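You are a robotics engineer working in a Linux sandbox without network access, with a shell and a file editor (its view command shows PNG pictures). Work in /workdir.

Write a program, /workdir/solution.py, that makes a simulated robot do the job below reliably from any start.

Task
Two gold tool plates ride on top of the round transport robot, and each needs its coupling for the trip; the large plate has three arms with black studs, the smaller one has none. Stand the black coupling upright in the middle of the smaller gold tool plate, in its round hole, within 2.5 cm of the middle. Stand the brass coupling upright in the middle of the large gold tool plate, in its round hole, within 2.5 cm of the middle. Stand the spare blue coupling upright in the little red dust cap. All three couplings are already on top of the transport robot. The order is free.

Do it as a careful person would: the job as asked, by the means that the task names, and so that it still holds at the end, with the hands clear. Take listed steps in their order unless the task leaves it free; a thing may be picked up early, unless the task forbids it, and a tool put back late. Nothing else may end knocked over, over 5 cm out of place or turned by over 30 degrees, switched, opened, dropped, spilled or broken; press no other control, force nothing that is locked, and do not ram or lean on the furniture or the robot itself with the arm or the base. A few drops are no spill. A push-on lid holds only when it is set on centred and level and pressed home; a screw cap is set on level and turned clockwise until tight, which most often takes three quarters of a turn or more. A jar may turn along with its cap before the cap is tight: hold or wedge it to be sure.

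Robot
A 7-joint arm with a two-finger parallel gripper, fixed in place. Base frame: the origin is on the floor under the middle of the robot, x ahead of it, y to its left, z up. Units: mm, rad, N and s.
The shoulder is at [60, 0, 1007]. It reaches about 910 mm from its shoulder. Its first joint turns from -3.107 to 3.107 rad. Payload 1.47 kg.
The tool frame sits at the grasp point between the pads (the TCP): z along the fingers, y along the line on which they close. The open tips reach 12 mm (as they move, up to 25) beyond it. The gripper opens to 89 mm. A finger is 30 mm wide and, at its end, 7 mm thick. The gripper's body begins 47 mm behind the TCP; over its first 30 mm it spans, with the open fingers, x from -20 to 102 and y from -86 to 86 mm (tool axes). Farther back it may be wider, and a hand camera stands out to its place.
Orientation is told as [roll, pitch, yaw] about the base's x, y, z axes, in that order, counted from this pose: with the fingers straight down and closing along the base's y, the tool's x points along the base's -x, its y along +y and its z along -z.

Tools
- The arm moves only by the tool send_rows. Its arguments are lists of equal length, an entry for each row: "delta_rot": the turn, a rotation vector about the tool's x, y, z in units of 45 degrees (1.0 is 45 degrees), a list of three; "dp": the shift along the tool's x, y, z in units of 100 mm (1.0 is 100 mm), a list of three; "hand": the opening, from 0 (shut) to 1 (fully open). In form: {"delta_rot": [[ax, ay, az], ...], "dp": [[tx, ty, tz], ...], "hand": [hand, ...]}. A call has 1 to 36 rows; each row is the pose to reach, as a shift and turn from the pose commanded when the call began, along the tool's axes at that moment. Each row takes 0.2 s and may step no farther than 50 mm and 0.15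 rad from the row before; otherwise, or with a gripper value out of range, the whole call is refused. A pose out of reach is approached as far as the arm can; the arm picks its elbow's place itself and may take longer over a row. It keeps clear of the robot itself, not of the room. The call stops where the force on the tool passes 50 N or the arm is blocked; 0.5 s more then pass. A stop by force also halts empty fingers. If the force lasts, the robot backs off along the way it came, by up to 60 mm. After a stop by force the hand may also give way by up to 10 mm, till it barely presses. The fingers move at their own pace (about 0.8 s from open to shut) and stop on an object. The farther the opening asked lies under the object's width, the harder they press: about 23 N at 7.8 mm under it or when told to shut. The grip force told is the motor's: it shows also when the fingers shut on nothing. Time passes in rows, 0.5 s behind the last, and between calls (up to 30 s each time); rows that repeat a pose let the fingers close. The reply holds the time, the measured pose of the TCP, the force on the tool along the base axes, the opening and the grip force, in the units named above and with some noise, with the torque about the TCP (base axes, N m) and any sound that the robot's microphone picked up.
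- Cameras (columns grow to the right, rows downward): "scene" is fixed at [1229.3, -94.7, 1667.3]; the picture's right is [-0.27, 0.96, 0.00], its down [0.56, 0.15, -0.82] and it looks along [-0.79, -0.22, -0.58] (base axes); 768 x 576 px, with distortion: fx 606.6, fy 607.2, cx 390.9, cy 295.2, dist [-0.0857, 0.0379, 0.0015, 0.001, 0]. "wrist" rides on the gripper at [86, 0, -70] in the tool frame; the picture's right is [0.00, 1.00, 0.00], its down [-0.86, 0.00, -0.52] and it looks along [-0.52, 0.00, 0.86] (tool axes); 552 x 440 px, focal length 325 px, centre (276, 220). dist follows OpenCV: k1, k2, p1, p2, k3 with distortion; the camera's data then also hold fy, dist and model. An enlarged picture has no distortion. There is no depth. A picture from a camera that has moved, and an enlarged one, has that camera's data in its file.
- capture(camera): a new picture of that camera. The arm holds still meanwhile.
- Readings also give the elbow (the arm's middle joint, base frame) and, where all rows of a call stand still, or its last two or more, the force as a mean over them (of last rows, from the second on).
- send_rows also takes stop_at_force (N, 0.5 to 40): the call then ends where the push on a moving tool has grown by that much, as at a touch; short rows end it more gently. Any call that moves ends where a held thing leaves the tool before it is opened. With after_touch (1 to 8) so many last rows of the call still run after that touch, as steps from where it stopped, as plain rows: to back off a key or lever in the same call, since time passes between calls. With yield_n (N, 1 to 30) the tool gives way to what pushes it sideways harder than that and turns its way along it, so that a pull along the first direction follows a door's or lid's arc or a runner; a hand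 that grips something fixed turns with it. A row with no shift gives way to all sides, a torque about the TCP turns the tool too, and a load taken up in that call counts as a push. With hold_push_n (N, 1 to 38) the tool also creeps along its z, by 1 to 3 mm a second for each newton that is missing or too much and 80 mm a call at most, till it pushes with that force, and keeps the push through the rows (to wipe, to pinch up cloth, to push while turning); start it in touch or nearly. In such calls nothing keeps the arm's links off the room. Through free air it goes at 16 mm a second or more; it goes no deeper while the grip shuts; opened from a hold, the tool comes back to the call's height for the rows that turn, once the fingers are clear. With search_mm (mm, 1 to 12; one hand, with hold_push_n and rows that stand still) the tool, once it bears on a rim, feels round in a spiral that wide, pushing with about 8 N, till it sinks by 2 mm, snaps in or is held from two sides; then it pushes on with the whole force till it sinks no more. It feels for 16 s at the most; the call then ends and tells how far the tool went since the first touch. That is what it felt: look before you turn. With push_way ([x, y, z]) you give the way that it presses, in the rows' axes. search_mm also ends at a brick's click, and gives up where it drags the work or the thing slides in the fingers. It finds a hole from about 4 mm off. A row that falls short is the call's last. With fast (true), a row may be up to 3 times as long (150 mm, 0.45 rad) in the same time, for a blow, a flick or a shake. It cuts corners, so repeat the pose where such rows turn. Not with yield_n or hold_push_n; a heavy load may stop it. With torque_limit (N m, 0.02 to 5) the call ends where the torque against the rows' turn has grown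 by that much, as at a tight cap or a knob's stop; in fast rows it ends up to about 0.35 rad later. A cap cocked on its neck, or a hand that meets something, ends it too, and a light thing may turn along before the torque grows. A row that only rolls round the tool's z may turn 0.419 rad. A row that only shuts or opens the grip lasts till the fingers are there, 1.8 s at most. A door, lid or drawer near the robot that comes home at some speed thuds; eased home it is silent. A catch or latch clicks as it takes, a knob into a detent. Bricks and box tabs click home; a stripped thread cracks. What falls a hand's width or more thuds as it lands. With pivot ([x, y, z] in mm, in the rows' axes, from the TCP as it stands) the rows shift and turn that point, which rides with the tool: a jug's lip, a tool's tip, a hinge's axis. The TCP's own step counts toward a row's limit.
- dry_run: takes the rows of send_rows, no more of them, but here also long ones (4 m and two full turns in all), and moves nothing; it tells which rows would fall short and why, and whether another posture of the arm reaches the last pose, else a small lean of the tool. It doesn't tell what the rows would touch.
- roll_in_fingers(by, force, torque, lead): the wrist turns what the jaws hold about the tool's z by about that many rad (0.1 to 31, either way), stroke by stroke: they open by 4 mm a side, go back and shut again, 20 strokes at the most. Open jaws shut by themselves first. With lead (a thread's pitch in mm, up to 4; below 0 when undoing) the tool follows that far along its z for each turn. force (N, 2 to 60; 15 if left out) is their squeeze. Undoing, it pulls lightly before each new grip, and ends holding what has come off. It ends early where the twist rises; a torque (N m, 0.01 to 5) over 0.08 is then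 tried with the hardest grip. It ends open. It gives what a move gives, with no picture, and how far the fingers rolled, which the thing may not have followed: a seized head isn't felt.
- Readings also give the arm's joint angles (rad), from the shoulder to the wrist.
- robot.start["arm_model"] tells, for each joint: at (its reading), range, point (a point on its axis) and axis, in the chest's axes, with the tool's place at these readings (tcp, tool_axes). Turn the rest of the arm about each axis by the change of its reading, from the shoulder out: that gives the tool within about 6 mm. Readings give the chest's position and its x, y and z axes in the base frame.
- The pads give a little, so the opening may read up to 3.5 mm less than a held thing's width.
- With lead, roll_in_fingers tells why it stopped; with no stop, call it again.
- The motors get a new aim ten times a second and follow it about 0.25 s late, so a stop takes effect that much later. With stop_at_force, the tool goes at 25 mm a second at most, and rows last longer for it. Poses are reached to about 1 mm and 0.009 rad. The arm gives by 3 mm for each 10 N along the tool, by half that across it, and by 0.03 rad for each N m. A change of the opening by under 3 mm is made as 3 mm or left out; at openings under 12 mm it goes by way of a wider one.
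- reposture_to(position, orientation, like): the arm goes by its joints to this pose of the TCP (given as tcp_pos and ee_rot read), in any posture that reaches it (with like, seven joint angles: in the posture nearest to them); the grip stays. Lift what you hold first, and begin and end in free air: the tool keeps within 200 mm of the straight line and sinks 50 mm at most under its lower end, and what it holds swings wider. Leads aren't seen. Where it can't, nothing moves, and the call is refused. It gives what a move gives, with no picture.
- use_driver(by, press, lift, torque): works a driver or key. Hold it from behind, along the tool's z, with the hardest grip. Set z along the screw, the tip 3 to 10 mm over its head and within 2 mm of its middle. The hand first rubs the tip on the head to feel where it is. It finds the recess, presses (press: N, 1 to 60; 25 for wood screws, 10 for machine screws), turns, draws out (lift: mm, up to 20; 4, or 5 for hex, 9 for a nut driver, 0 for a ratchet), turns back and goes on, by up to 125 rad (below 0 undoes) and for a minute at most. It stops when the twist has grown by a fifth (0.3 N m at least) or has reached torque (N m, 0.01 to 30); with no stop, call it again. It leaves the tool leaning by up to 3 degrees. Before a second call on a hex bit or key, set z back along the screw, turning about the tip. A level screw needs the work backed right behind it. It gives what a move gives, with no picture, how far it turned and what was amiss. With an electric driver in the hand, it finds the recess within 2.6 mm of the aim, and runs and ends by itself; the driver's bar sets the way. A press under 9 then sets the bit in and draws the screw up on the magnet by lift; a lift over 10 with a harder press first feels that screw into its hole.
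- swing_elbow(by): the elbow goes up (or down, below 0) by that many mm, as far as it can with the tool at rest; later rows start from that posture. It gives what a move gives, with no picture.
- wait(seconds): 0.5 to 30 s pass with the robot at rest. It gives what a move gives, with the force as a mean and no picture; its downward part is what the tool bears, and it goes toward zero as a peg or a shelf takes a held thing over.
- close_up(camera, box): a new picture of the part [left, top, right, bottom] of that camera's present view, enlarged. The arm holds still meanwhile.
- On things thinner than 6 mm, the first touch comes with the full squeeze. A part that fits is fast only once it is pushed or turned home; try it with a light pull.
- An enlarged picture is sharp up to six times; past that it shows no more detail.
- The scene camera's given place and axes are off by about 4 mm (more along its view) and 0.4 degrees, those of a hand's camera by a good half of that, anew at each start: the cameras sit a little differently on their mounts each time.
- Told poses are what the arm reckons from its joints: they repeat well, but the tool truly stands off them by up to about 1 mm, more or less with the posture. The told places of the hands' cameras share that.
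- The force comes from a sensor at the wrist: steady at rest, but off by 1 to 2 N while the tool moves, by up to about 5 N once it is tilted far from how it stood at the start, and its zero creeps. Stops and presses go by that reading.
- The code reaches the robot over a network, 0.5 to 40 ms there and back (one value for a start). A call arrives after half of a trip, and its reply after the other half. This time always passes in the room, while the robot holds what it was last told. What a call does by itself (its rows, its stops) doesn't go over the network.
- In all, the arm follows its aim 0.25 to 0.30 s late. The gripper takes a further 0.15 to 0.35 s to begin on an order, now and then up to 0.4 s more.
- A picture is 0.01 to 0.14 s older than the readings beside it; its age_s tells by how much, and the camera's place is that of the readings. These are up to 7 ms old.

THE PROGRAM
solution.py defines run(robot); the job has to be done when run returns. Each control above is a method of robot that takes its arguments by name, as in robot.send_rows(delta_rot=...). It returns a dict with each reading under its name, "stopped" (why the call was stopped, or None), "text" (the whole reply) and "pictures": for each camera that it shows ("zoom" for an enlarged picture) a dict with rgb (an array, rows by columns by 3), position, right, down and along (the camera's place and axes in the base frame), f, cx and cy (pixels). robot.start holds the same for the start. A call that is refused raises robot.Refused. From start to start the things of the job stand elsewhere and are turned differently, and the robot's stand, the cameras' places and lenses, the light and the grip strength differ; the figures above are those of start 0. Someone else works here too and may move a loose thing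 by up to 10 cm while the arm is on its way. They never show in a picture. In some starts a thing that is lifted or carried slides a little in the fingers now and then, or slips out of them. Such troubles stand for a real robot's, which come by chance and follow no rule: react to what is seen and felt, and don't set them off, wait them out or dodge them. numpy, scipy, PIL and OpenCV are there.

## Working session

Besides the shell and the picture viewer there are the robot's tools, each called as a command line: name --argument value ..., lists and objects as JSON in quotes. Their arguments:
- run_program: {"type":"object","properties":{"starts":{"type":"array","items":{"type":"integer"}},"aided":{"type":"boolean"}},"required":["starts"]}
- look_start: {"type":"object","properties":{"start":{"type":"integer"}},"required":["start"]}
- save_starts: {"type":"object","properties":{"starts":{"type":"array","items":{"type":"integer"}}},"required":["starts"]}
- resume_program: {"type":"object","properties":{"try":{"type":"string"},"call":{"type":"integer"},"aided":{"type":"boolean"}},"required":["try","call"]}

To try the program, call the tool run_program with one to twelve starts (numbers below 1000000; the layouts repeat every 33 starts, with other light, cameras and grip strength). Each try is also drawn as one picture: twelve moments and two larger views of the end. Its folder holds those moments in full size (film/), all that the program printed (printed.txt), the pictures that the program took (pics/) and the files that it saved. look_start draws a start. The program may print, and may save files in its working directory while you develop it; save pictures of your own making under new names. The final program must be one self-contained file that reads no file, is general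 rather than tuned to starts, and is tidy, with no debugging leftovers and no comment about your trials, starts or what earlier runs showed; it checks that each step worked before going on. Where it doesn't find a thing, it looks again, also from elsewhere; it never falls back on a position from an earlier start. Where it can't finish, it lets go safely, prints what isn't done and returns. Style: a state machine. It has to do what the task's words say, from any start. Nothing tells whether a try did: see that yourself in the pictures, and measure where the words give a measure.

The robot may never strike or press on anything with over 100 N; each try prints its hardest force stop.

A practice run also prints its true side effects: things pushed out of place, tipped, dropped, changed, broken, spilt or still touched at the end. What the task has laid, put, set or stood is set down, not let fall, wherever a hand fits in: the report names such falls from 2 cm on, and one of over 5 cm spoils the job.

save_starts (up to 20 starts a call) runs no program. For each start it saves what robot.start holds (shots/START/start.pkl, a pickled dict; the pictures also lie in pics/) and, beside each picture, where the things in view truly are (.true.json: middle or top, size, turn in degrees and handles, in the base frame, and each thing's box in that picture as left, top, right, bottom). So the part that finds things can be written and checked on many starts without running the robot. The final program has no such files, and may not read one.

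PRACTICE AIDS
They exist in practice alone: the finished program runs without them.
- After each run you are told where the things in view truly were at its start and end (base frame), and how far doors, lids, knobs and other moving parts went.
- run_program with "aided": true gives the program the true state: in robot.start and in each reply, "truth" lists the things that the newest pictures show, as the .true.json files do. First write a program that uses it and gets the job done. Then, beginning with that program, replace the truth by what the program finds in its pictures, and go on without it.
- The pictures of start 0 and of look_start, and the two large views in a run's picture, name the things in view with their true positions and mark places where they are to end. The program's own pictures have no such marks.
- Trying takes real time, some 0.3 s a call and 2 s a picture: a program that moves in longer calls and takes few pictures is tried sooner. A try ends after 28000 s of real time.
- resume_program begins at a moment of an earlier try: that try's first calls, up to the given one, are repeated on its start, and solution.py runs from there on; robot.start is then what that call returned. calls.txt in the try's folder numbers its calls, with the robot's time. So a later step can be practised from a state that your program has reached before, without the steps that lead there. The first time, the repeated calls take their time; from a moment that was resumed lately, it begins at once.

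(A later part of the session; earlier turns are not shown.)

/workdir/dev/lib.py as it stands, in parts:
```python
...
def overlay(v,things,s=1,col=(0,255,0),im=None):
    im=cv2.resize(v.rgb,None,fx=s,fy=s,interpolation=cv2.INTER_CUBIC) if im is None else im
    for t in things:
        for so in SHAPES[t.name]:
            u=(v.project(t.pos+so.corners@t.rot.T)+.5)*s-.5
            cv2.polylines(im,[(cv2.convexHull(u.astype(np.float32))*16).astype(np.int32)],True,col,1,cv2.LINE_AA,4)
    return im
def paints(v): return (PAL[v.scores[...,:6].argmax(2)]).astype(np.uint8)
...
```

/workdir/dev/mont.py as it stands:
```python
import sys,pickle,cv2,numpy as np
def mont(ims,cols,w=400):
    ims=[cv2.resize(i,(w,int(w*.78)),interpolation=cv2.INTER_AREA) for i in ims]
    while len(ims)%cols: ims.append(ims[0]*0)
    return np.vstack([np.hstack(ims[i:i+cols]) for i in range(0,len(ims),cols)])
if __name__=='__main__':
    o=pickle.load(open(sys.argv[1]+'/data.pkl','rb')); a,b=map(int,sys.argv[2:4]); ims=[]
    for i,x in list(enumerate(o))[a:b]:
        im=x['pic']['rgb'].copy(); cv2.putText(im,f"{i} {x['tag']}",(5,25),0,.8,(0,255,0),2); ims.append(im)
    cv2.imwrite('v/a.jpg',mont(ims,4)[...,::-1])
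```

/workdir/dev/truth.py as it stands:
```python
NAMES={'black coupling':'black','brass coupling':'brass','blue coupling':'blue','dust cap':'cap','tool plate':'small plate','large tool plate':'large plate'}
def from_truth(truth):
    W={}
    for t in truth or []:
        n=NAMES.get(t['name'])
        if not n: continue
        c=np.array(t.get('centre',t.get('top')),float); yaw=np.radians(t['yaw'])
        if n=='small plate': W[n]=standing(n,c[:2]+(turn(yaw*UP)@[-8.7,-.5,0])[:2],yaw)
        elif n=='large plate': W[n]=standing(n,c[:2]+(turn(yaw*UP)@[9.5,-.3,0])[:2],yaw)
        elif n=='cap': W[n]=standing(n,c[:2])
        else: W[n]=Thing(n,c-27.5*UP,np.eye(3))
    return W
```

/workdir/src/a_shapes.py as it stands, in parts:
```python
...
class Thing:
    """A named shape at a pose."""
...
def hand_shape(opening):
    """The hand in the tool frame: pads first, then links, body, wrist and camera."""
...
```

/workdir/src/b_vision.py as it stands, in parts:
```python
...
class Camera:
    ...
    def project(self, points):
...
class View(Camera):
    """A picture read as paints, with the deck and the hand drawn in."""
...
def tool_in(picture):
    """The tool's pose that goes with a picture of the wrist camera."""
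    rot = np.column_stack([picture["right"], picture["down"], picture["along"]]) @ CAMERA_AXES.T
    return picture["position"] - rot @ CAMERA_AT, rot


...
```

```bash
cd /workdir && cat > last.sh <<'E'
#!/bin/bash
n=$(ls runs | tail -1 | cut -c1-3)
for d in runs/${n}_*; do echo "== $d"; grep -E "${1:-.}" $d/log.txt; done
E
chmod +x last.sh; ./last.sh
```

```text
== runs/012_start1
8s #0 begin>choose cpu3 off [-0.8 -2.2 -5. ] large plate e[-1.5  2.6] small plate e[-0.6  0.6] cap e[-0.3  1.6]
11s #1 choose>choose cpu0 black@[ 354  415 1068] e[-0.2  1.   0. ] lean 0/0
15s #3 inspect>plan cpu1 black@[ 353  415 1068] e[-1.   0.5  0. ] lean 0/0
15s #3 plan>approach cpu1 t50 pick 2 [  0. -50.   0.] seat 5 [  0. -50.   0.]
24s #6 approach>grasp cpu1 black@[ 354  415 1068] e[-0.3  0.6  0. ] lean 0/0
      stop: stopped in row 5: the held thing left the tool; the commanded pose is  [ 349.  408. 1173.] [0.9, -1.0, 0.2] gap 0.0
27s #6 grasp>carry cpu0 black@[ 354  415 1068] e[-1.3  0.6 -1. ] lean 0/1 gap 0.0
27s #6 carry>lost cpu0 black@[ 354  415 1068] e[-1.3  0.6 -1. ] lean 0/1 small plate e[-0.1  6.8]
29s #7 lost>choose cpu1 black@[ 354  414 1068] e[-1.1  0.5  0. ] lean 0/0
33s #9 inspect>plan cpu2 black@[ 353  414 1068] e[-1.7 -0.   0. ] lean 0/0
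33s #9 plan>approach cpu1 t50 pick 2 [ -0. -50.   0.] seat 5 [  0. -50.   0.]
42s #12 approach>grasp cpu1 black@[ 354  414 1068] e[-1.2  0.2  0. ] lean 0/0
45s #12 grasp>carry cpu0 black@[ 354  414 1068] e[ -0.2   0.2 -81. ] lean 0/1 gap 29.3
48s #13 carry>lower cpu0 black@[ 556  512 1154] e[-0.   0.5 -0.3] lean 0/1 small plate e[-0.7 -0. ]
      stop: stopped in row 14: the force on the tool changed by as much as was ask [ 604.  557. 1105.] [1.3, -1.3, 0.5] gap 29.3
56s #14 lower>release cpu0 black@[ 610  566 1103] e[ 0.2  2.3 26.6] lean 0/1 small plate e[-0.4 -0.2] touch -0.2
59s #14 release>choose cpu0 black@[ 611  565 1075] e[-0.3  0.7 -0.6] lean 1/0
63s #16 inspect>choose cpu2 black@[ 610  564 1075] e[-1.3 -0.3 -0.5] lean 0/0
71s #18 inspect>plan cpu1 brass@[ 716   91 1068] e[-0.7  0.1  0. ] lean 0/0
71s #18 plan>approach cpu1 t35 pick 1 [  0. -35.  -0.] seat 3 [ 12. -33.  20.]
80s #21 approach>grasp cpu1 brass@[ 717   91 1068] e[-0.2  0.1  0. ] lean 0/0
83s #21 grasp>carry cpu0 brass@[ 717   91 1068] e[ -0.2  -0.9 -81. ] lean 0/1 gap 30.0
85s #22 carry>lower cpu0 brass@[ 683  265 1153] e[-1.  -0.4 -2.2] lean 4/1 large plate e[-0.6  1. ]
      stop: stopped in row 14: the force on the tool changed by as much as was ask [ 722.  300. 1106.] [0.6, -1.0, 0.7] gap 30.0
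93s #23 lower>release cpu0 brass@[ 723  303 1103] e[-3.3 -1.3 26.3] lean 1/4 large plate e[-0.3  0.9] touch -1.1
96s #23 release>choose cpu0 brass@[ 724  304 1074] e[-4.3 -0.9 -1.6] lean 0/0
103s #26 inspect>choose cpu4 brass@[ 728  307 1075] e[ 0.   1.6 -0.5] lean 0/0
110s #28 inspect>plan cpu1 blue@[ 508   89 1068] e[-0.6  0.5  0. ] lean 0/0
110s #28 plan>approach cpu0 t10 pick 0 [  0. -10.   0.] seat 0 [  0. -10.   0.]
118s #31 approach>grasp cpu1 blue@[ 508   89 1068] e[-0.8  0.2  0. ] lean 0/0
121s #31 grasp>carry cpu0 blue@[ 508   89 1068] e[ -0.8   0.2 -79. ] lean 0/0 gap 29.3
123s #32 carry>lower cpu0 blue@[ 452  222 1151] e[-2.3 -1.1 -2.8] lean 1/0 cap e[-1.1  0.6]
      stop: stopped in row 14: the force on the tool changed by as much as was ask [ 494.  245. 1101.] [0.2, -0.2, 0.6] gap 29.3
131s #33 lower>release cpu0 blue@[ 492  244 1100] e[-3.  -0.7 25.6] lean 0/1 cap e[-0.6  0.3] touch -2.5
133s #33 release>choose cpu0 blue@[ 493  244 1070] e[ 1.7  2.2 -3. ] lean 0/14
137s #35 inspect>plan cpu2 blue@[ 490  243 1073] e[-0.7  1.1 -0.9] lean 13/14 az -124
137s #35 plan>approach cpu0 t20 pick 2 [ 12. -31.  17.] seat 1 [  0. -20.  -0.]
146s #38 approach>grasp cpu1 blue@[ 490  243 1073] e[-0.6  0.7 -0.9] lean 13/14 az -128
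      stop: stopped in row 5: the held thing left the tool; the commanded pose is  [ 481.  231. 1173.] [0.7, -0.8, 0.0] gap 0.0
150s #38 grasp>carry cpu0 blue@[ 490  243 1073] e[12.4  7.7 15.1] lean 13/85 az -128 gap 0.0
150s #38 carry>lost cpu0 blue@[ 490  243 1073] e[12.4  7.7 15.1] lean 13/85 az -128 cap e[19.8 83.9]
152s #39 lost>choose cpu0 blue@[ 441  233 1054] e[-0.4  0.8 -1. ] lean 87/85 az 92
156s #41 inspect>plan cpu2 blue@[ 440  233 1054] e[-1.1  0.9 -1. ] lean 87/85 az 90
156s #41 plan>approach cpu1 t50 pick 4 [-31.  21.  56.] seat 2 [ -0. -50.   0.]
168s #44 approach>grasp cpu0 blue@[ 440  232 1054] e[-0.7  0.3 -1. ] lean 87/85 az 91
      stop: stopped in row 5: the held thing left the tool; the commanded pose is  [ 440.  252. 1145.] [0.0, 0.1, -0.7] gap 0.0
170s #44 grasp>carry cpu0 blue@[ 440  232 1054] e[  1.3 -10.7  -1. ] lean 87/85 az 91 gap 0.0
170s #44 carry>lost cpu0 blue@[ 440  232 1054] e[  1.3 -10.7  -1. ] lean 87/85 az 91 cap e[-0.5  2.1]
172s #45 lost>choose cpu0 blue@[ 438  244 1054] e[-0.9  1.  -1. ] lean 87/85 az 87
179s #47 inspect>plan cpu2 blue@[ 438  245 1054] e[-1.5  1.8 -1. ] lean 87/85 az 86
179s #47 plan>approach cpu1 t50 pick 4 [-29.  23.  51.] seat 2 [ -0. -50.  -0.]
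190s #50 approach>grasp cpu1 blue@[ 438  243 1054] e[-0.6  0.5 -1. ] lean 87/85 az 88
194s #50 grasp>carry cpu0 blue@[ 438  243 1054] e[ -0.6   0.5 -81. ] lean 87/85 az 88 gap 30.0
      stop: stopped in row 9: the held thing left the tool; the commanded pose is  [ 410.  184. 1162.] [0.0, -0.1, -1.0] gap 0.0
196s #50 carry>lost cpu0 blue@[ 438  243 1054] e[  8.4 154.5  -9. ] lean 87/106 az 88 cap e[-1.3 -1.1]
198s #51 lost>choose cpu0 blue@[ 417  103 1054] e[-0.3  0.  -1. ] lean 87/85 az -91
203s #53 inspect>plan cpu2 blue@[ 416  103 1054] e[-1.  -0.3 -1. ] lean 87/85 az -90
203s #53 plan>approach cpu1 t55 pick 5 [  31.   -7. -104.] seat 2 [ -0. -55.   0.]
215s #56 approach>grasp cpu1 blue@[ 417  104 1054] e[-0.2  1.1 -1. ] lean 87/85 az -92
218s #56 grasp>carry cpu0 blue@[ 417  104 1054] e[  0.8   1.1 -81. ] lean 87/85 az -92 gap 30.0
223s #57 carry>lower cpu0 blue@[ 368  113 1153] e[-0.2  0.2 -1. ] lean 2/2 cap e[-0.8  1.5]
      stop: stopped in row 10: the force on the tool changed by as much as was ask [ 436.  137. 1106.] [1.0, -1.1, 0.8] gap 30.0
231s #58 lower>replan cpu0 blue@[ 451  142 1100] e[ 0.8  0.5 13.9] lean 1/1 cap e[-0.8  0.5] touch 10.7
231s #58 replan>carry cpu0 blue@[ 451  142 1100] e[ 0.8  0.5 13.9] lean 1/1
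234s #59 carry>lower cpu0 blue@[ 373  114 1153] e[-1.   0.8 -2.2] lean 0/1 cap e[-1.1  0.7]
      stop: stopped in row 9: the force on the tool changed by as much as was aske [ 436.  137. 1106.] [0.8, -1.1, 0.9] gap 30.0
241s #60 lower>replan cpu0 blue@[ 450  143 1101] e[ 0.1  1.4 14.5] lean 0/1 cap e[-1.1  0.7] touch 11.0
241s #60 replan>carry cpu0 blue@[ 450  143 1101] e[ 0.1  1.4 14.5] lean 0/1
244s #61 carry>lower cpu0 blue@[ 374  115 1153] e[-0.2  0.5 -1.2] lean 0/1 cap e[-0.2  0.7]
      stop: stopped in row 9: the force on the tool changed by as much as was aske [ 436.  136. 1106.] [1.2, -1.2, 0.6] gap 30.0
251s #62 lower>replan cpu0 blue@[ 450  143 1100] e[-0.3  2.2 13.6] lean 0/1 cap e[-0.2  0.7] touch 10.3
251s #62 replan>carry cpu0 blue@[ 450  143 1100] e[-0.3  2.2 13.6] lean 0/1
254s #63 carry>lower cpu0 blue@[ 372  115 1153] e[-0.   0.8 -2.4] lean 0/1 cap e[-0.7  0.6]
      stop: stopped in row 9: the force on the tool changed by as much as was aske [ 435.  137. 1106.] [0.8, -1.0, 0.4] gap 29.6
261s #64 lower>replan cpu0 blue@[ 450  143 1101] e[ 0.8  0.7 14.5] lean 0/0 cap e[-1.7  0.6] touch 10.5
261s #64 replan>carry cpu0 blue@[ 450  143 1101] e[ 0.8  0.7 14.5] lean 0/0
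264s #65 carry>lower cpu1 blue@[ 460  245 1148] e[-0.7  0.8 -1.5] lean 1/0 cap e[-1.7  0.6]
      stop: stopped in row 14: the force on the tool changed by as much as was ask [ 448.  236. 1088.] [1.3, -0.5, 1.1] gap 29.6
273s #66 lower>release cpu0 blue@[ 459  245 1096] e[-0.7  0.9 27.5] lean 1/0 cap e[-1.7  0.6] touch -2.1
276s #66 release>choose cpu0 blue@[ 459  245 1066] e[-0.7  0.8 -1.5] lean 1/0
279s #68 inspect>plan cpu1 blue@[ 459  245 1068] e[-0.9  0.5  0. ] lean 0/0
279s #68 plan>approach cpu0 t10 pick 0 [  0. -10.   0.] seat 0 [ -0. -10.  -0.]
286s #71 approach>grasp cpu0 blue@[ 459  244 1068] e[-0.8  0.   0. ] lean 0/0
290s #71 grasp>carry cpu0 blue@[ 459  244 1068] e[ -0.8  -1.  -80. ] lean 0/1 gap 29.6
292s #72 carry>lower cpu0 blue@[ 406  129 1152] e[-2.   0.1 -2.4] lean 1/1 cap e[-1.3  0.7]
      stop: stopped in row 9: the force on the tool changed by as much as was aske [ 452.  143. 1113.] [-0.1, -0.1, 0.0] gap 29.6
299s #73 lower>replan cpu0 blue@[ 450  142 1101] e[-2.2 -1.4 14.4] lean 0/1 cap e[-0.8  0.6] touch 11.4
299s #73 replan>carry cpu0 blue@[ 450  142 1101] e[-2.2 -1.4 14.4] lean 0/1
302s #74 carry>lower cpu0 blue@[ 408  127 1152] e[-2.1  0.2 -1.9] lean 0/1 cap e[-1.5  0.3]
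      stop: stopped in row 9: the force on the tool changed by as much as was aske [ 452.  143. 1113.] [0.3, 0.1, 0.3] gap 29.6
308s #75 lower>replan cpu0 blue@[ 449  142 1101] e[-3.7 -0.7 15. ] lean 0/1 cap e[-1.   0.9] touch 10.4
308s #75 replan>carry cpu0 blue@[ 449  142 1101] e[-3.7 -0.7 15. ] lean 0/1
311s #76 carry>lower cpu0 blue@[ 408  127 1153] e[-2.8 -0.5 -2.9] lean 0/1 cap e[-1.7  0.8]
      stop: stopped in row 10: the force on the tool changed by as much as was ask [ 452.  142. 1113.] [0.6, 0.0, 0.4] gap 29.6
318s #77 lower>replan cpu0 blue@[ 449  143 1101] e[-4.3  0.  14.4] lean 0/1 cap e[-1.3  0.9] touch 9.9
318s #77 replan>carry cpu0 blue@[ 449  143 1101] e[-4.3  0.  14.4] lean 0/1
320s #78 carry>lower cpu0 blue@[ 407  128 1153] e[-1.8 -0.3 -2.3] lean 0/1 cap e[-1.4  0.9]
      stop: stopped in row 9: the force on the tool changed by as much as was aske [ 452.  143. 1113.] [0.0, -0.1, 0.3] gap 29.6
327s #79 lower>replan cpu0 blue@[ 449  143 1100] e[-3.6  0.1 13.9] lean 0/1 cap e[-1.2  0.7] touch 9.7
327s #79 replan>carry cpu0 blue@[ 449  143 1100] e[-3.6  0.1 13.9] lean 0/1
330s #80 carry>lower cpu0 blue@[ 461  246 1148] e[-2.7 -0.2 -2.4] lean 1/0 cap e[-0.3  1.7]
      stop: stopped in row 14: the force on the tool changed by as much as was ask [ 463.  246. 1095.] [0.2, -0.3, 0.2] gap 29.6
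338s #81 lower>release cpu0 blue@[ 462  245 1096] e[-2.3 -1.5 27.9] lean 1/0 cap e[-0.1  1.3] touch -3.0
341s #81 release>choose cpu0 blue@[ 462  246 1065] e[-1.6 -1.4 -2.1] lean 1/0
345s #83 inspect>plan cpu2 blue@[ 463  247 1068] e[-0.7  0.3  0. ] lean 0/0
345s #83 plan>approach cpu0 t10 pick 0 [ -0. -10.  -0.] seat 0 [  0. -10.   0.]
353s #86 approach>grasp cpu0 blue@[ 463  247 1068] e[-0.9 -0.1  0. ] lean 0/0
      stop: stopped in row 5: the held thing left the tool; the commanded pose is  [ 463.  246. 1175.] [0.7, 0.1, -0.1] gap 0.0
356s #86 grasp>carry cpu0 blue@[ 463  247 1068] e[-9.9 82.9 12. ] lean 0/88 gap 0.0
356s #86 carry>lost cpu0 blue@[ 463  247 1068] e[-9.9 82.9 12. ] lean 0/88 cap e[8.8 6.2]
358s #87 lost>choose cpu0 blue@[ 475  166 1054] e[-1.   1.2 -1. ] lean 87/85 az -80
362s #89 inspect>plan cpu1 blue@[ 475  165 1054] e[-1.4  0.3 -1. ] lean 87/85 az -77
362s #89 plan>approach cpu1 ENDt180 pick 3 [-3.  0. -9.] lay 25 [ 0. -0. -0.]
371s #92 approach>grasp cpu0 blue@[ 475  165 1054] e[-1.1  0.4 -1. ] lean 87/85 az -81
375s #92 grasp>carry cpu0 blue@[ 475  165 1054] e[ -0.1   0.4 -81. ] lean 87/86 az -81 gap 55.1
377s #93 carry>lower cpu0 blue@[ 461  246 1134] e[-0.4 -0.2 -1. ] lean 90/88 az -58 cap e[-0.8  1.6]
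      stop: stopped in row 13: the force on the tool changed by as much as was ask [ 461.  246. 1066.] [0.4, 0.4, 0.1] gap 55.1
384s #94 lower>release cpu0 blue@[ 461  246 1082] e[-0.4 -1.2 27. ] lean 90/88 az -58 cap e[-0.8  1.6] touch 0.3
387s #94 release>choose cpu0 blue@[ 461  246 1055] e[-0.2 -1.  -0.7] lean 90/85 az -59
391s #96 inspect>plan cpu1 blue@[ 460  247 1054] e[-1.5  0.4 -1. ] lean 87/85 az -58
391s #96 plan>approach cpu1 t50 pick 6 [ 37.   2. -87.] seat 2 [  0. -50.  -0.]
404s #99 approach>grasp cpu1 blue@[ 459  249 1054] e[-2.2  2.5 -1. ] lean 87/85 az -58
      stop: stopped in row 5: the held thing left the tool; the commanded pose is  [ 469.  232. 1151.] [0.5, 0.1, -0.7] gap 0.0
407s #99 grasp>carry cpu0 blue@[ 459  249 1054] e[-13.2  59.5  -1. ] lean 87/89 az -58 gap 0.0
407s #99 carry>lost cpu0 blue@[ 459  249 1054] e[-13.2  59.5  -1. ] lean 87/89 az -58 cap e[-1.2  1.9]
409s #100 lost>choose cpu1 blue@[ 468  194 1054] e[-3.2  3.7 -1. ] lean 87/85 az 118
417s #102 inspect>plan cpu2 blue@[ 470  190 1054] e[-1.1  0.1 -1. ] lean 87/85 az -58
417s #102 plan>approach cpu4 t55 pick 13 [ 30.  14. -84.] seat 5 [ -0. -55.  -0.]
432s #105 approach>grasp cpu1 blue@[ 470  191 1054] e[-1.4  1.3 -1. ] lean 87/85 az -59
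      stop: stopped in row 5: the held thing left the tool; the commanded pose is  [ 482.  179. 1153.] [0.3, 0.1, -0.8] gap 0.0
435s #105 grasp>carry cpu0 blue@[ 470  191 1054] e[-2.4 12.3 -1. ] lean 87/85 az -59 gap 0.0
435s #105 carry>lost cpu0 blue@[ 470  191 1054] e[-2.4 12.3 -1. ] lean 87/85 az -59 cap e[-1.1  1. ]
436s #106 lost>choose cpu0 blue@[ 471  179 1054] e[-0.9 -0.1 -1. ] lean 87/85 az -63
443s #108 inspect>plan cpu1 blue@[ 471  179 1054] e[-1.3 -0.2 -1. ] lean 87/85 az -60
443s #108 plan>approach cpu1 ENDt180 pick 3 [-3. -0.  6.] lay 25 [ 0. -0. -0.]
452s #111 approach>grasp cpu1 blue@[ 471  179 1054] e[-1.1 -0.2 -1. ] lean 87/85 az -63
456s #111 grasp>carry cpu0 blue@[ 471  179 1054] e[ -0.1  -0.2 -79. ] lean 87/87 az -63 gap 54.7
458s #112 carry>lower cpu0 blue@[ 461  246 1134] e[-0.4 -1.2  0. ] lean 90/90 az -58 cap e[-0.8  1.4]
      stop: stopped in row 12: the force on the tool changed by as much as was ask [ 460.  246. 1067.] [0.2, 0.4, -0.1] gap 54.7
465s #113 lower>release cpu0 blue@[ 461  246 1082] e[-0.4 -0.2 27. ] lean 90/90 az -58 cap e[-0.8  1.4] touch 1.9
468s #113 release>choose cpu0 blue@[ 460  246 1056] e[ 0.3 -1.3  0.9] lean 90/85 az -58
472s #115 inspect>plan cpu2 blue@[ 459  247 1054] e[-1.2  0.5 -1. ] lean 87/85 az -57
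472s #115 plan>approach cpu1 t50 pick 5 [ 37.   2. -86.] seat 2 [ -0. -50.  -0.]
484s #118 approach>grasp cpu0 blue@[ 458  249 1054] e[-2.1  1.8 -1. ] lean 87/85 az -57
487s #118 grasp>carry cpu0 blue@[ 458  249 1054] e[ -1.1   1.8 -80. ] lean 87/85 az -57 gap 30.0
492s #119 carry>lower cpu0 blue@[ 364  111 1153] e[-1.2  0.2 -2.5] lean 1/4 cap e[-0.7  1.2]
      stop: stopped in row 9: the force on the tool changed by as much as was aske [ 428.  133. 1104.] [1.1, -0.6, 0.4] gap 29.6
499s #120 lower>replan cpu0 blue@[ 440  139 1102] e[-1.7  0.6 15.5] lean 0/3 cap e[-0.7  1.2] touch 11.4
499s #120 replan>carry cpu0 blue@[ 440  139 1102] e[-1.7  0.6 15.5] lean 0/3
502s #121 carry>lower cpu0 blue@[ 370  112 1153] e[-1.  -0.1 -2. ] lean 0/2 cap e[-1.1  1.2]
      stop: stopped in row 9: the force on the tool changed by as much as was aske [ 428.  134. 1104.] [1.3, -0.9, 0.7] gap 29.6
509s #122 lower>replan cpu0 blue@[ 439  138 1101] e[-1.7 -1.  14.5] lean 0/2 cap e[-0.1  0.2] touch 11.0
509s #122 replan>carry cpu0 blue@[ 439  138 1101] e[-1.7 -1.  14.5] lean 0/2
512s #123 carry>lower cpu0 blue@[ 369  112 1153] e[-0.8  0.5 -2.8] lean 1/1 cap e[-0.5  0.6]
      stop: stopped in row 9: the force on the tool changed by as much as was aske [ 427.  133. 1104.] [1.0, -0.4, 0.7] gap 29.6
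520s #124 lower>replan cpu0 blue@[ 440  139 1101] e[-0.1  0.8 14.4] lean 0/1 cap e[-0.5  0.6] touch 10.4
520s #124 replan>carry cpu0 blue@[ 440  139 1101] e[-0.1  0.8 14.4] lean 0/1
522s #125 carry>lower cpu0 blue@[ 369  113 1153] e[-1.   0.2 -3. ] lean 1/2 cap e[-1.   0.6]
< truncated lines 160-441 >
.... ] lean 87/85 az 173
1314s #310 inspect>plan cpu2 blue@[ 370  127 1054] e[-1.3  0.8 -1. ] lean 87/85 az 172
1314s #310 plan>approach cpu2 t55 pick 6 [-17. -27. 148.] seat 2 [ -0. -55.  -0.]
1329s #313 approach>grasp cpu1 blue@[ 370  126 1054] e[-0.7  0.4 -1. ] lean 87/85 az 172
1332s #313 grasp>carry cpu0 blue@[ 370  126 1054] e[ -0.7   0.4 -81. ] lean 87/85 az 172 gap 30.0
1339s #314 carry>lower cpu0 blue@[ 388  130 1151] e[-1.1  0.1 -1.6] lean 2/4 cap e[-0.7  0.3]
      stop: stopped in row 10: the force on the tool changed by as much as was ask [ 459.  156. 1108.] [1.3, -1.0, 0.9] gap 29.6
1346s #315 lower>replan cpu0 blue@[ 471  163 1099] e[-0.5  1.3 12.8] lean 0/2 cap e[-0.7  0.3] touch 9.7
1346s #315 replan>carry cpu0 blue@[ 471  163 1099] e[-0.5  1.3 12.8] lean 0/2
1349s #316 carry>lower cpu0 blue@[ 394  132 1153] e[-0.6  0.6 -2.1] lean 0/1 cap e[-1.2  0.5]
      stop: stopped in row 10: the force on the tool changed by as much as was ask [ 458.  157. 1108.] [1.2, -0.8, 0.9] gap 29.6
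1356s #317 lower>replan cpu0 blue@[ 471  163 1101] e[ 0.2 -0.5 14.2] lean 0/2 cap e[-0.2  0.5] touch 9.8
1356s #317 replan>carry cpu0 blue@[ 471  163 1101] e[ 0.2 -0.5 14.2] lean 0/2
1359s #318 carry>lower cpu0 blue@[ 394  132 1153] e[-0.9  0.6 -2.4] lean 0/2 cap e[-0.3  0.6]
      stop: stopped in row 10: the force on the tool changed by as much as was ask [ 457.  157. 1108.] [1.1, -0.9, 0.2] gap 29.3
1367s #319 lower>replan cpu0 blue@[ 472  163 1101] e[ 1.1  1.4 14.4] lean 1/1 cap e[-0.3  0.6] touch 10.0
1367s #319 replan>carry cpu0 blue@[ 472  163 1101] e[ 1.1  1.4 14.4] lean 1/1
1370s #320 carry>lower cpu0 blue@[ 395  132 1153] e[-0.4  0.8 -2.3] lean 0/1 cap e[-0.6  0.8]
      stop: stopped in row 9: the force on the tool changed by as much as was aske [ 458.  156. 1111.] [1.3, -0.9, 1.0] gap 29.3
1377s #321 lower>replan cpu0 blue@[ 470  164 1098] e[-0.5  1.6 11.3] lean 0/2 cap e[-0.6  0.8] touch 10.4
1377s #321 replan>carry cpu0 blue@[ 470  164 1098] e[-0.5  1.6 11.3] lean 0/2
1380s #322 carry>lower cpu1 blue@[ 405  259 1148] e[ 0.   0.2 -2.5] lean 1/1 cap e[-0.7  0.6]
      stop: stopped in row 14: the force on the tool changed by as much as was ask [ 394.  250. 1093.] [1.3, -1.3, 1.0] gap 29.3
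1388s #323 lower>release cpu0 blue@[ 405  259 1096] e[-0.1 -0.  27.8] lean 1/1 cap e[-0.8  1. ] touch -2.1
1391s #323 release>choose cpu0 blue@[ 405  259 1066] e[-0.8  0.2 -1.3] lean 1/0
1394s #325 inspect>plan cpu1 blue@[ 405  260 1068] e[-1.   0.6  0. ] lean 0/0
1394s #325 plan>approach cpu0 t10 pick 0 [ -0. -10.  -0.] seat 0 [ -0. -10.  -0.]
1402s #328 approach>grasp cpu1 blue@[ 405  259 1068] e[-1.5  0.   0. ] lean 0/0
1405s #328 grasp>carry cpu0 blue@[ 405  259 1068] e[ -0.5   0.  -81. ] lean 0/0 gap 28.9
1407s #329 carry>lower cpu0 blue@[ 427  146 1151] e[-1.9 -0.2 -2.9] lean 0/0 cap e[-1.2  0.6]
      stop: stopped in row 9: the force on the tool changed by as much as was aske [ 472.  162. 1113.] [0.8, -0.6, 0.1] gap 28.9
1414s #330 lower>replan cpu0 blue@[ 469  163 1102] e[-3.8  0.3 15.1] lean 0/1 cap e[-0.8  0.6] touch 10.1
1414s #330 replan>carry cpu0 blue@[ 469  163 1102] e[-3.8  0.3 15.1] lean 0/1
1416s #331 carry>lower cpu0 blue@[ 429  145 1152] e[-2.5 -0.5 -3. ] lean 1/1 cap e[-1.4  0.3]
      stop: stopped in row 10: the force on the tool changed by as much as was ask [ 472.  162. 1113.] [0.3, -0.1, 0.5] gap 28.9
1423s #332 lower>replan cpu0 blue@[ 469  162 1101] e[-3.7 -0.8 14.8] lean 0/1 cap e[-1.2  0.3] touch 9.9
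1423s #332 replan>carry cpu0 blue@[ 469  162 1101] e[-3.7 -0.8 14.8] lean 0/1
1426s #333 carry>lower cpu0 blue@[ 428  145 1153] e[-2.7  0.2 -2.6] lean 0/1 cap e[-1.3  0.3]
      stop: stopped in row 9: the force on the tool changed by as much as was aske [ 471.  162. 1113.] [0.7, 0.0, 0.5] gap 28.9
1433s #334 lower>replan cpu0 blue@[ 469  162 1101] e[-3.6 -0.6 14.5] lean 1/1 cap e[-0.8  0.5] touch 9.9
1433s #334 replan>carry cpu0 blue@[ 469  162 1101] e[-3.6 -0.6 14.5] lean 1/1
1435s #335 carry>lower cpu0 blue@[ 429  146 1153] e[-2.  -0.8 -2.8] lean 1/0 cap e[-1.4  0.3]
      stop: stopped in row 10: the force on the tool changed by as much as was ask [ 471.  162. 1113.] [0.8, -0.1, 0.3] gap 28.9
1442s #336 lower>replan cpu0 blue@[ 469  163 1102] e[-3.6  0.8 15. ] lean 0/0 cap e[-0.9  0.3] touch 10.1
1442s #336 replan>carry cpu0 blue@[ 469  163 1102] e[-3.6  0.8 15. ] lean 0/0
1445s #337 carry>lower cpu0 blue@[ 403  258 1147] e[-2.8 -0.9 -3. ] lean 0/1 cap e[-1.3  0.8]
      stop: stopped in row 14: the force on the tool changed by as much as was ask [ 404.  258. 1095.] [0.7, -0.1, 0.2] gap 28.9
1453s #338 lower>release cpu0 blue@[ 404  258 1096] e[-2.2 -1.3 27. ] lean 0/1 cap e[-0.9  1. ] touch -2.4
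1456s #338 release>choose cpu0 blue@[ 403  258 1065] e[-2.9 -1.2 -2.4] lean 0/0
1460s #340 inspect>choose cpu2 black@[ 610  564 1075] e[-1.1 -0.5 -0.5] lean 0/0
1471s #343 inspect>choose cpu7 brass@[ 728  307 1075] e[-0.   1.7 -0.5] lean 0/0
1476s #343 finish>report cpu0 
1476s #343 report>None cpu0 
RESULT [('black', 1.3, 1075.0, 0), ('brass', 4.6, 1075.0, 0), ('blue', 116.8, 1067.0, 0)]
== runs/012_start12
10s #0 begin>choose cpu3 off [-0.   1.4 -0.7] large plate e[-0.1  1.4] small plate e[-1.2 -0.5] cap e[ 0.6 -0. ]
14s #2 inspect>plan cpu2 black@[ 537 -247 1068] e[-0.2 -0.3  0. ] lean 0/0
14s #2 plan>approach cpu1 t30 pick 1 [ -0. -30.  -0.] seat 3 [-15. -26. -30.]
25s #5 approach>grasp cpu1 black@[ 537 -247 1068] e[ 0.1 -0.5  0. ] lean 0/0
28s #5 grasp>carry cpu0 black@[ 537 -247 1068] e[  1.1   0.5 -80. ] lean 0/0 gap 29.1
30s #6 carry>lower cpu0 black@[ 678 -203 1154] e[-0.1  0.3 -1.2] lean 1/0 small plate e[-0.7 -0.3]
      stop: stopped in row 14: the force on the tool changed by as much as was ask [ 690. -232. 1105.] [0.1, -0.5, 0.2] gap 29.1
38s #7 lower>release cpu0 black@[ 690 -233 1102] e[-2.3  1.7 26. ] lean 2/1 small plate e[-0.8 -0.7] touch -0.3
41s #7 release>choose cpu0 black@[ 691 -235 1075] e[-1.3  0.2 -0.8] lean 0/0
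46s #9 inspect>choose cpu2 black@[ 692 -236 1075] e[ 0.  -0.6 -0.5] lean 0/0
53s #11 inspect>plan cpu2 brass@[ 390 -192 1068] e[-0.3 -0.9  0. ] lean 0/0
53s #11 plan>approach cpu1 t35 pick 1 [ -0. -35.  -0.] seat 2 [  3. -35.   5.]
62s #14 approach>grasp cpu1 brass@[ 390 -192 1068] e[ 0.  -0.9  0. ] lean 0/0
65s #14 grasp>carry cpu0 brass@[ 390 -192 1068] e[  0.   -0.9 -81. ] lean 0/0 gap 29.4
68s #15 carry>lower cpu1 brass@[ 532 -458 1154] e[-0.2  0.3 -0.3] lean 3/0 large plate e[-0.6  0.3]
      stop: stopped in row 13: the force on the tool changed by as much as was ask [ 574. -490. 1106.] [0.2, -0.4, 0.3] gap 29.4
77s #16 lower>release cpu0 brass@[ 574 -491 1103] e[-3.6  2.6 26.2] lean 1/4 large plate e[-0.6 -0.3] touch -0.3
80s #16 release>choose cpu0 brass@[ 575 -492 1075] e[-3.6  3.  -0.8] lean 0/0
84s #18 inspect>plan cpu3 brass@[ 577 -482 1114] e[-2.4 12.9 38.9] lean 134/0 az -76
84s #18 plan>choose cpu0 brass@[ 577 -482 1114] e[-2.4 12.9 38.9] lean 134/0 az -76
93s #20 inspect>plan cpu3 blue@[ 630 -115 1068] e[-0.1 -0.4  0. ] lean 0/0
93s #20 plan>approach cpu0 t10 pick 0 [ -0. -10.   0.] seat 0 [ -0. -10.  -0.]
102s #23 approach>grasp cpu1 blue@[ 629 -115 1068] e[-0.7 -0.3  0. ] lean 0/0
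106s #23 grasp>carry cpu0 blue@[ 629 -115 1068] e[ -0.7   0.7 -80. ] lean 0/1 gap 29.4
110s #24 carry>lower cpu0 blue@[ 359 -359 1152] e[-1.3  1.1 -2.6] lean 1/1 cap e[-0.1 -0.3]
      stop: stopped in row 14: the force on the tool changed by as much as was ask [ 391. -397. 1100.] [0.2, -0.3, 0.8] gap 29.4
118s #25 lower>release cpu0 blue@[ 389 -396 1102] e[-1.2  1.3 28.1] lean 0/1 cap e[-0.  -0.4] touch -1.0
121s #25 release>choose cpu0 blue@[ 389 -396 1072] e[-1.   0.9 -1.6] lean 1/0
125s #27 inspect>choose cpu2 blue@[ 391 -397 1073] e[ 0.6 -0.3 -0.5] lean 0/0
131s #29 inspect>plan cpu3 brass@[ 576 -480 1115] e[-2.6 14.9 39.6] lean 132/0 az -77
131s #29 plan>approach cpu0 t150 pick 8 [  4. -30. -65.] lay 29 [  0. -63.   0.]
138s #30 approach>choose cpu1 brass@[ 576 -480 1115] e[-2.6 14.9 39.6] lean 132/0 az -77
144s #32 inspect>plan cpu2 brass@[ 577 -480 1113] e[-1.7 14.8 37.7] lean 133/0 az -76
144s #32 plan>approach cpu0 t150 pick 8 [  4. -29. -64.] lay 29 [  0. -63.   0.]
151s #33 approach>choose cpu1 brass@[ 577 -480 1113] e[-1.7 14.8 37.7] lean 133/0 az -76
157s #35 inspect>plan cpu2 brass@[ 575 -480 1113] e[-3.6 14.7 37.9] lean 132/0 az -87
157s #35 plan>approach cpu0 t150 pick 7 [ -1. -30. -75.] lay 29 [  0. -63.   0.]
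163s #36 approach>choose cpu1 brass@[ 575 -480 1113] e[-3.6 14.7 37.9] lean 132/0 az -87
170s #38 inspect>plan cpu3 brass@[ 575 -479 1115] e[-4.2 15.9 39.1] lean 133/0 az -86
170s #38 plan>approach cpu0 t150 pick 7 [ -1. -30. -74.] lay 29 [  0. -63.   0.]
177s #39 approach>choose cpu1 brass@[ 575 -479 1115] e[-4.2 15.9 39.1] lean 133/0 az -86
184s #41 inspect>plan cpu3 brass@[ 576 -480 1114] e[-3.2 15.2 38. ] lean 133/0 az -77
184s #41 plan>approach cpu0 t150 pick 8 [  4. -29. -65.] lay 29 [  0. -63.   0.]
190s #42 approach>choose cpu1 brass@[ 576 -480 1114] e[-3.2 15.2 38. ] lean 133/0 az -77
196s #44 inspect>plan cpu3 brass@[ 576 -480 1115] e[-2.8 15.2 39.2] lean 132/0 az -75
196s #44 plan>approach cpu0 t150 pick 8 [  5. -30. -63.] lay 29 [  0. -63.   0.]
203s #45 approach>choose cpu1 brass@[ 576 -480 1115] e[-2.8 15.2 39.2] lean 132/0 az -75
210s #47 inspect>plan cpu4 brass@[ 575 -480 1114] e[-3.7 15.4 38. ] lean 133/0 az -87
210s #47 plan>approach cpu0 t150 pick 8 [ -1. -30. -75.] lay 29 [  0. -63.   0.]
217s #48 approach>choose cpu1 brass@[ 575 -480 1114] e[-3.7 15.4 38. ] lean 133/0 az -87
224s #50 inspect>plan cpu2 brass@[ 576 -480 1113] e[-2.6 14.8 37.8] lean 133/0 az -76
224s #50 plan>approach cpu0 t150 pick 8 [  5. -29. -64.] lay 29 [  0. -63.   0.]
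229s #51 approach>choose cpu0 brass@[ 576 -480 1113] e[-2.6 14.8 37.8] lean 133/0 az -76
235s #53 inspect>plan cpu2 brass@[ 576 -480 1114] e[-3.2 14.5 38.1] lean 133/0 az -77
235s #53 plan>approach cpu0 t150 pick 8 [  4. -29. -65.] lay 29 [  0. -63.   0.]
241s #54 approach>choose cpu1 brass@[ 576 -480 1114] e[-3.2 14.5 38.1] lean 133/0 az -77
247s #56 inspect>plan cpu2 brass@[ 577 -480 1114] e[-2.1 15.2 38.4] lean 132/0 az -75
247s #56 plan>approach cpu0 t150 pick 8 [  5. -30. -63.] lay 29 [  0. -63.   0.]
253s #57 approach>choose cpu1 brass@[ 577 -480 1114] e[-2.1 15.2 38.4] lean 132/0 az -75
259s #59 inspect>plan cpu2 brass@[ 577 -480 1114] e[-2.4 15.5 38.9] lean 133/0 az -76
259s #59 plan>approach cpu0 t150 pick 8 [  4. -29. -64.] lay 29 [  0. -63.   0.]
264s #60 approach>choose cpu1 brass@[ 577 -480 1114] e[-2.4 15.5 38.9] lean 133/0 az -76
271s #62 inspect>plan cpu2 brass@[ 576 -480 1113] e[-3.  15.3 37.9] lean 135/0 az -78
271s #62 plan>choose cpu0 brass@[ 576 -480 1113] e[-3.  15.3 37.9] lean 135/0 az -78
276s #64 inspect>plan cpu2 brass@[ 576 -480 1114] e[-2.8 15.2 38.4] lean 132/0 az -76
276s #64 plan>approach cpu0 t150 pick 7 [  4. -30. -64.] lay 29 [  0. -63.   0.]
281s #65 approach>choose cpu1 brass@[ 576 -480 1114] e[-2.8 15.2 38.4] lean 132/0 az -76
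288s #67 inspect>plan cpu3 brass@[ 575 -480 1113] e[-3.9 14.6 37.6] lean 134/0 az -85
288s #67 plan>approach cpu0 t150 pick 8 [  0. -29. -73.] lay 29 [  0. -63.   0.]
294s #68 approach>choose cpu1 brass@[ 584 -491 1068] e[ 5.4  3.6 -8. ] lean 0/0
300s #70 inspect>plan cpu2 brass@[ 577 -481 1114] e[-2.2 13.6 38.4] lean 136/0 az -81
300s #70 plan>choose cpu0 brass@[ 577 -481 1114] e[-2.2 13.6 38.4] lean 136/0 az -81
306s #72 inspect>plan cpu2 brass@[ 576 -480 1114] e[-3.  14.7 38.2] lean 132/0 az -76
306s #72 plan>approach cpu0 t150 pick 7 [  4. -30. -64.] lay 29 [  0. -63.   0.]
311s #73 approach>choose cpu1 brass@[ 576 -480 1114] e[-3.  14.7 38.2] lean 132/0 az -76
317s #75 inspect>plan cpu2 brass@[ 576 -480 1114] e[-2.7 14.8 38.4] lean 132/0 az -77
317s #75 plan>approach cpu0 t150 pick 8 [  4. -30. -65.] lay 29 [  0. -63.   0.]
323s #76 approach>choose cpu1 brass@[ 576 -480 1114] e[-2.7 14.8 38.4] lean 132/0 az -77
329s #78 inspect>plan cpu3 brass@[ 576 -480 1114] e[-2.7 14.7 38. ] lean 133/0 az -75
329s #78 plan>approach cpu0 t150 pick 8 [  5. -29. -63.] lay 29 [  0. -63.   0.]
335s #79 approach>choose cpu1 brass@[ 576 -480 1114] e[-2.7 14.7 38. ] lean 133/0 az -75
341s #81 inspect>plan cpu2 brass@[ 576 -480 1113] e[-2.6 14.6 37.9] lean 133/0 az -77
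341s #81 plan>approach cpu0 t150 pick 8 [  4. -30. -65.] lay 29 [  0. -63.   0.]
347s #82 approach>choose cpu1 brass@[ 576 -480 1113] e[-2.6 14.6 37.9] lean 133/0 az -77
354s #84 inspect>plan cpu3 brass@[ 577 -480 1113] e[-2.2 14.6 37.4] lean 132/0 az -76
354s #84 plan>approach cpu0 t150 pick 8 [  4. -30. -64.] lay 29 [  0. -63.   0.]
360s #85 approach>choose cpu1 brass@[ 577 -480 1113] e[-2.2 14.6 37.4] lean 132/0 az -76
366s #87 inspect>plan cpu3 brass@[ 577 -480 1114] e[-2.2 15.1 38.3] lean 132/0 az -75
366s #87 plan>approach cpu0 t150 pick 8 [  5. -30. -63.] lay 29 [  0. -63.   0.]
373s #88 approach>choose cpu1 brass@[ 577 -480 1114] e[-2.2 15.1 38.3] lean 132/0 az -75
380s #90 inspect>plan cpu2 brass@[ 575 -480 1113] e[-3.9 14.5 37.9] lean 133/0 az -86
380s #90 plan>approach cpu0 t150 pick 7 [ -0. -29. -74.] lay 29 [  0. -63.   0.]
385s #91 approach>choose cpu1 brass@[ 575 -480 1113] e[-3.9 14.5 37.9] lean 133/0 az -86
392s #93 inspect>plan cpu3 brass@[ 576 -479 1115] e[-2.8 15.6 39.5] lean 132/0 az -76
392s #93 plan>approach cpu0 t150 pick 8 [  4. -30. -64.] lay 29 [  0. -63.   0.]
398s #94 approach>choose cpu0 brass@[ 576 -479 1115] e[-2.8 15.6 39.5] lean 132/0 az -76
404s #96 inspect>plan cpu4 brass@[ 576 -480 1113] e[-3.4 15.  37.8] lean 133/0 az -84
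404s #96 plan>approach cpu0 t150 pick 7 [  1. -29. -72.] lay 29 [  0. -63.   0.]
411s #97 approach>choose cpu1 brass@[ 576 -480 1113] e[-3.4 15.  37.8] lean 133/0 az -84
418s #99 inspect>plan cpu3 brass@[ 577 -481 1113] e[-2.2 14.  37.3] lean 133/0 az -76
418s #99 plan>approach cpu0 t150 pick 8 [  4. -30. -64.] lay 29 [  0. -63.   0.]
424s #100 approach>choose cpu1 brass@[ 577 -481 1113] e[-2.2 14.  37.3] lean 133/0 az -76
430s #102 inspect>plan cpu2 brass@[ 576 -480 1114] e[-2.6 14.6 38.3] lean 132/0 az -76
430s #102 plan>approach cpu0 t150 pick 8 [  4. -30. -64.] lay 29 [  0. -63.   0.]
436s #103 approach>choose cpu1 brass@[ 576 -480 1114] e[-2.6 14.6 38.3] lean 132/0 az -76
442s #105 inspect>plan cpu3 brass@[ 576 -480 1114] e[-3.5 15.  38.5] lean 133/0 az -83
442s #105 plan>approach cpu0 t150 pick 7 [  1. -29. -71.] lay 29 [  0. -63.   0.]
449s #106 approach>choose cpu1 brass@[ 576 -480 1114] e[-3.5 15.  38.5] lean 133/0 az -83
455s #108 inspect>plan cpu3 brass@[ 576 -480 1114] e[-2.8 15.1 38. ] lean 133/0 az -77
455s #108 plan>approach cpu0 t150 pick 8 [  4. -29. -65.] lay 29 [  0. -63.   0.]
462s #109 approach>choose cpu1 brass@[ 576 -480 1114] e[-2.8 15.1 38. ] lean 133/0 az -77
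469s #111 inspect>choose cpu2 black@[ 692 -236 1075] e[ 0.1 -0.8 -0.5] lean 0/0
473s #111 finish>report cpu0 
473s #111 report>None cpu0 
RESULT [('black', 1.3, 1075.0, 0), ('brass', 3.6, 1075.0, 0), ('blue', 2.2, 1073.0, 0)]
```

```bash
cd /workdir && grep -E "grasp>carry|left the tool" runs/012_start1/log.txt | awk '/left the tool/{printf "SLIP(row%s) ", $5; next}{printf "g%s ", $1}' | fold -w 200; echo
cat >> dev/lib.py <<'E'
def load(run): return pickle.load(open(glob.glob(f'runs/{run}/data.pkl')[0],'rb'))
def things_of(x): return {n:Thing(n,p,r) for n,p,r in x['things']}
def view_of(x): return View(x['pic'],x['deck'],(hand_shape(round(x['opening']))[:8],*tool_in(x['pic'])),things_of(x).values(),x['offset'])
def crop(im,v,pt,half,s=1):
    u=(v.project(pt)*s).astype(int); im=cv2.copyMakeBorder(im,*[half*s]*4,cv2.BORDER_CONSTANT); return im[u[1]:u[1]+2*half*s,u[0]:u[0]+2*half*s]
def sheet(ims,cols,w=300):
    ims=[cv2.resize(i,(w,w),interpolation=cv2.INTER_AREA) for i in ims]
    while len(ims)%cols: ims.append(ims[0]*0)
    cv2.imwrite('v/a.jpg',np.vstack([np.hstack(ims[i:i+cols]) for i in range(0,len(ims),cols)])[...,::-1])
E
cat > dev/t1.py <<'E'
exec(open('dev/lib.py').read())
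ims=[]
o=load('012_start1')
for i in (32,33,35,41):
    x=o[i]; v=view_of(x); T=things_of(x); t=T['blue'] if i!=41 else T['cap']; h=85 if i<35 else 45
    ims+=[crop(overlay(v,[t] if i<35 else [],3),v,t.middle,h,3),crop(paints(v),v,t.middle,h)]
o=load('012_start12')
for i in (17,18):
    x=o[i]; v=view_of(x); t=things_of(x)['brass']; ims+=[crop(overlay(v,[],3),v,t.middle,70,3),crop(paints(v),v,t.middle,70)]
sheet(ims,4,320)
E
python dev/t1.py
```

```text
SLIP(row5:) g27s g45s g83s g121s SLIP(row5:) g150s SLIP(row5:) g170s g194s SLIP(row9:) g218s g290s SLIP(row5:) g356s g375s SLIP(row5:) g407s SLIP(row5:) g435s g456s g487s SLIP(row5:) g558s g575s g631s
 g697s SLIP(row5:) g763s g786s g858s SLIP(row5:) g924s g942s SLIP(row5:) g1007s g1030s g1102s g1150s SLIP(row3:) g1216s SLIP(row5:) g1289s g1307s SLIP(row6:) g1332s g1405s 
```

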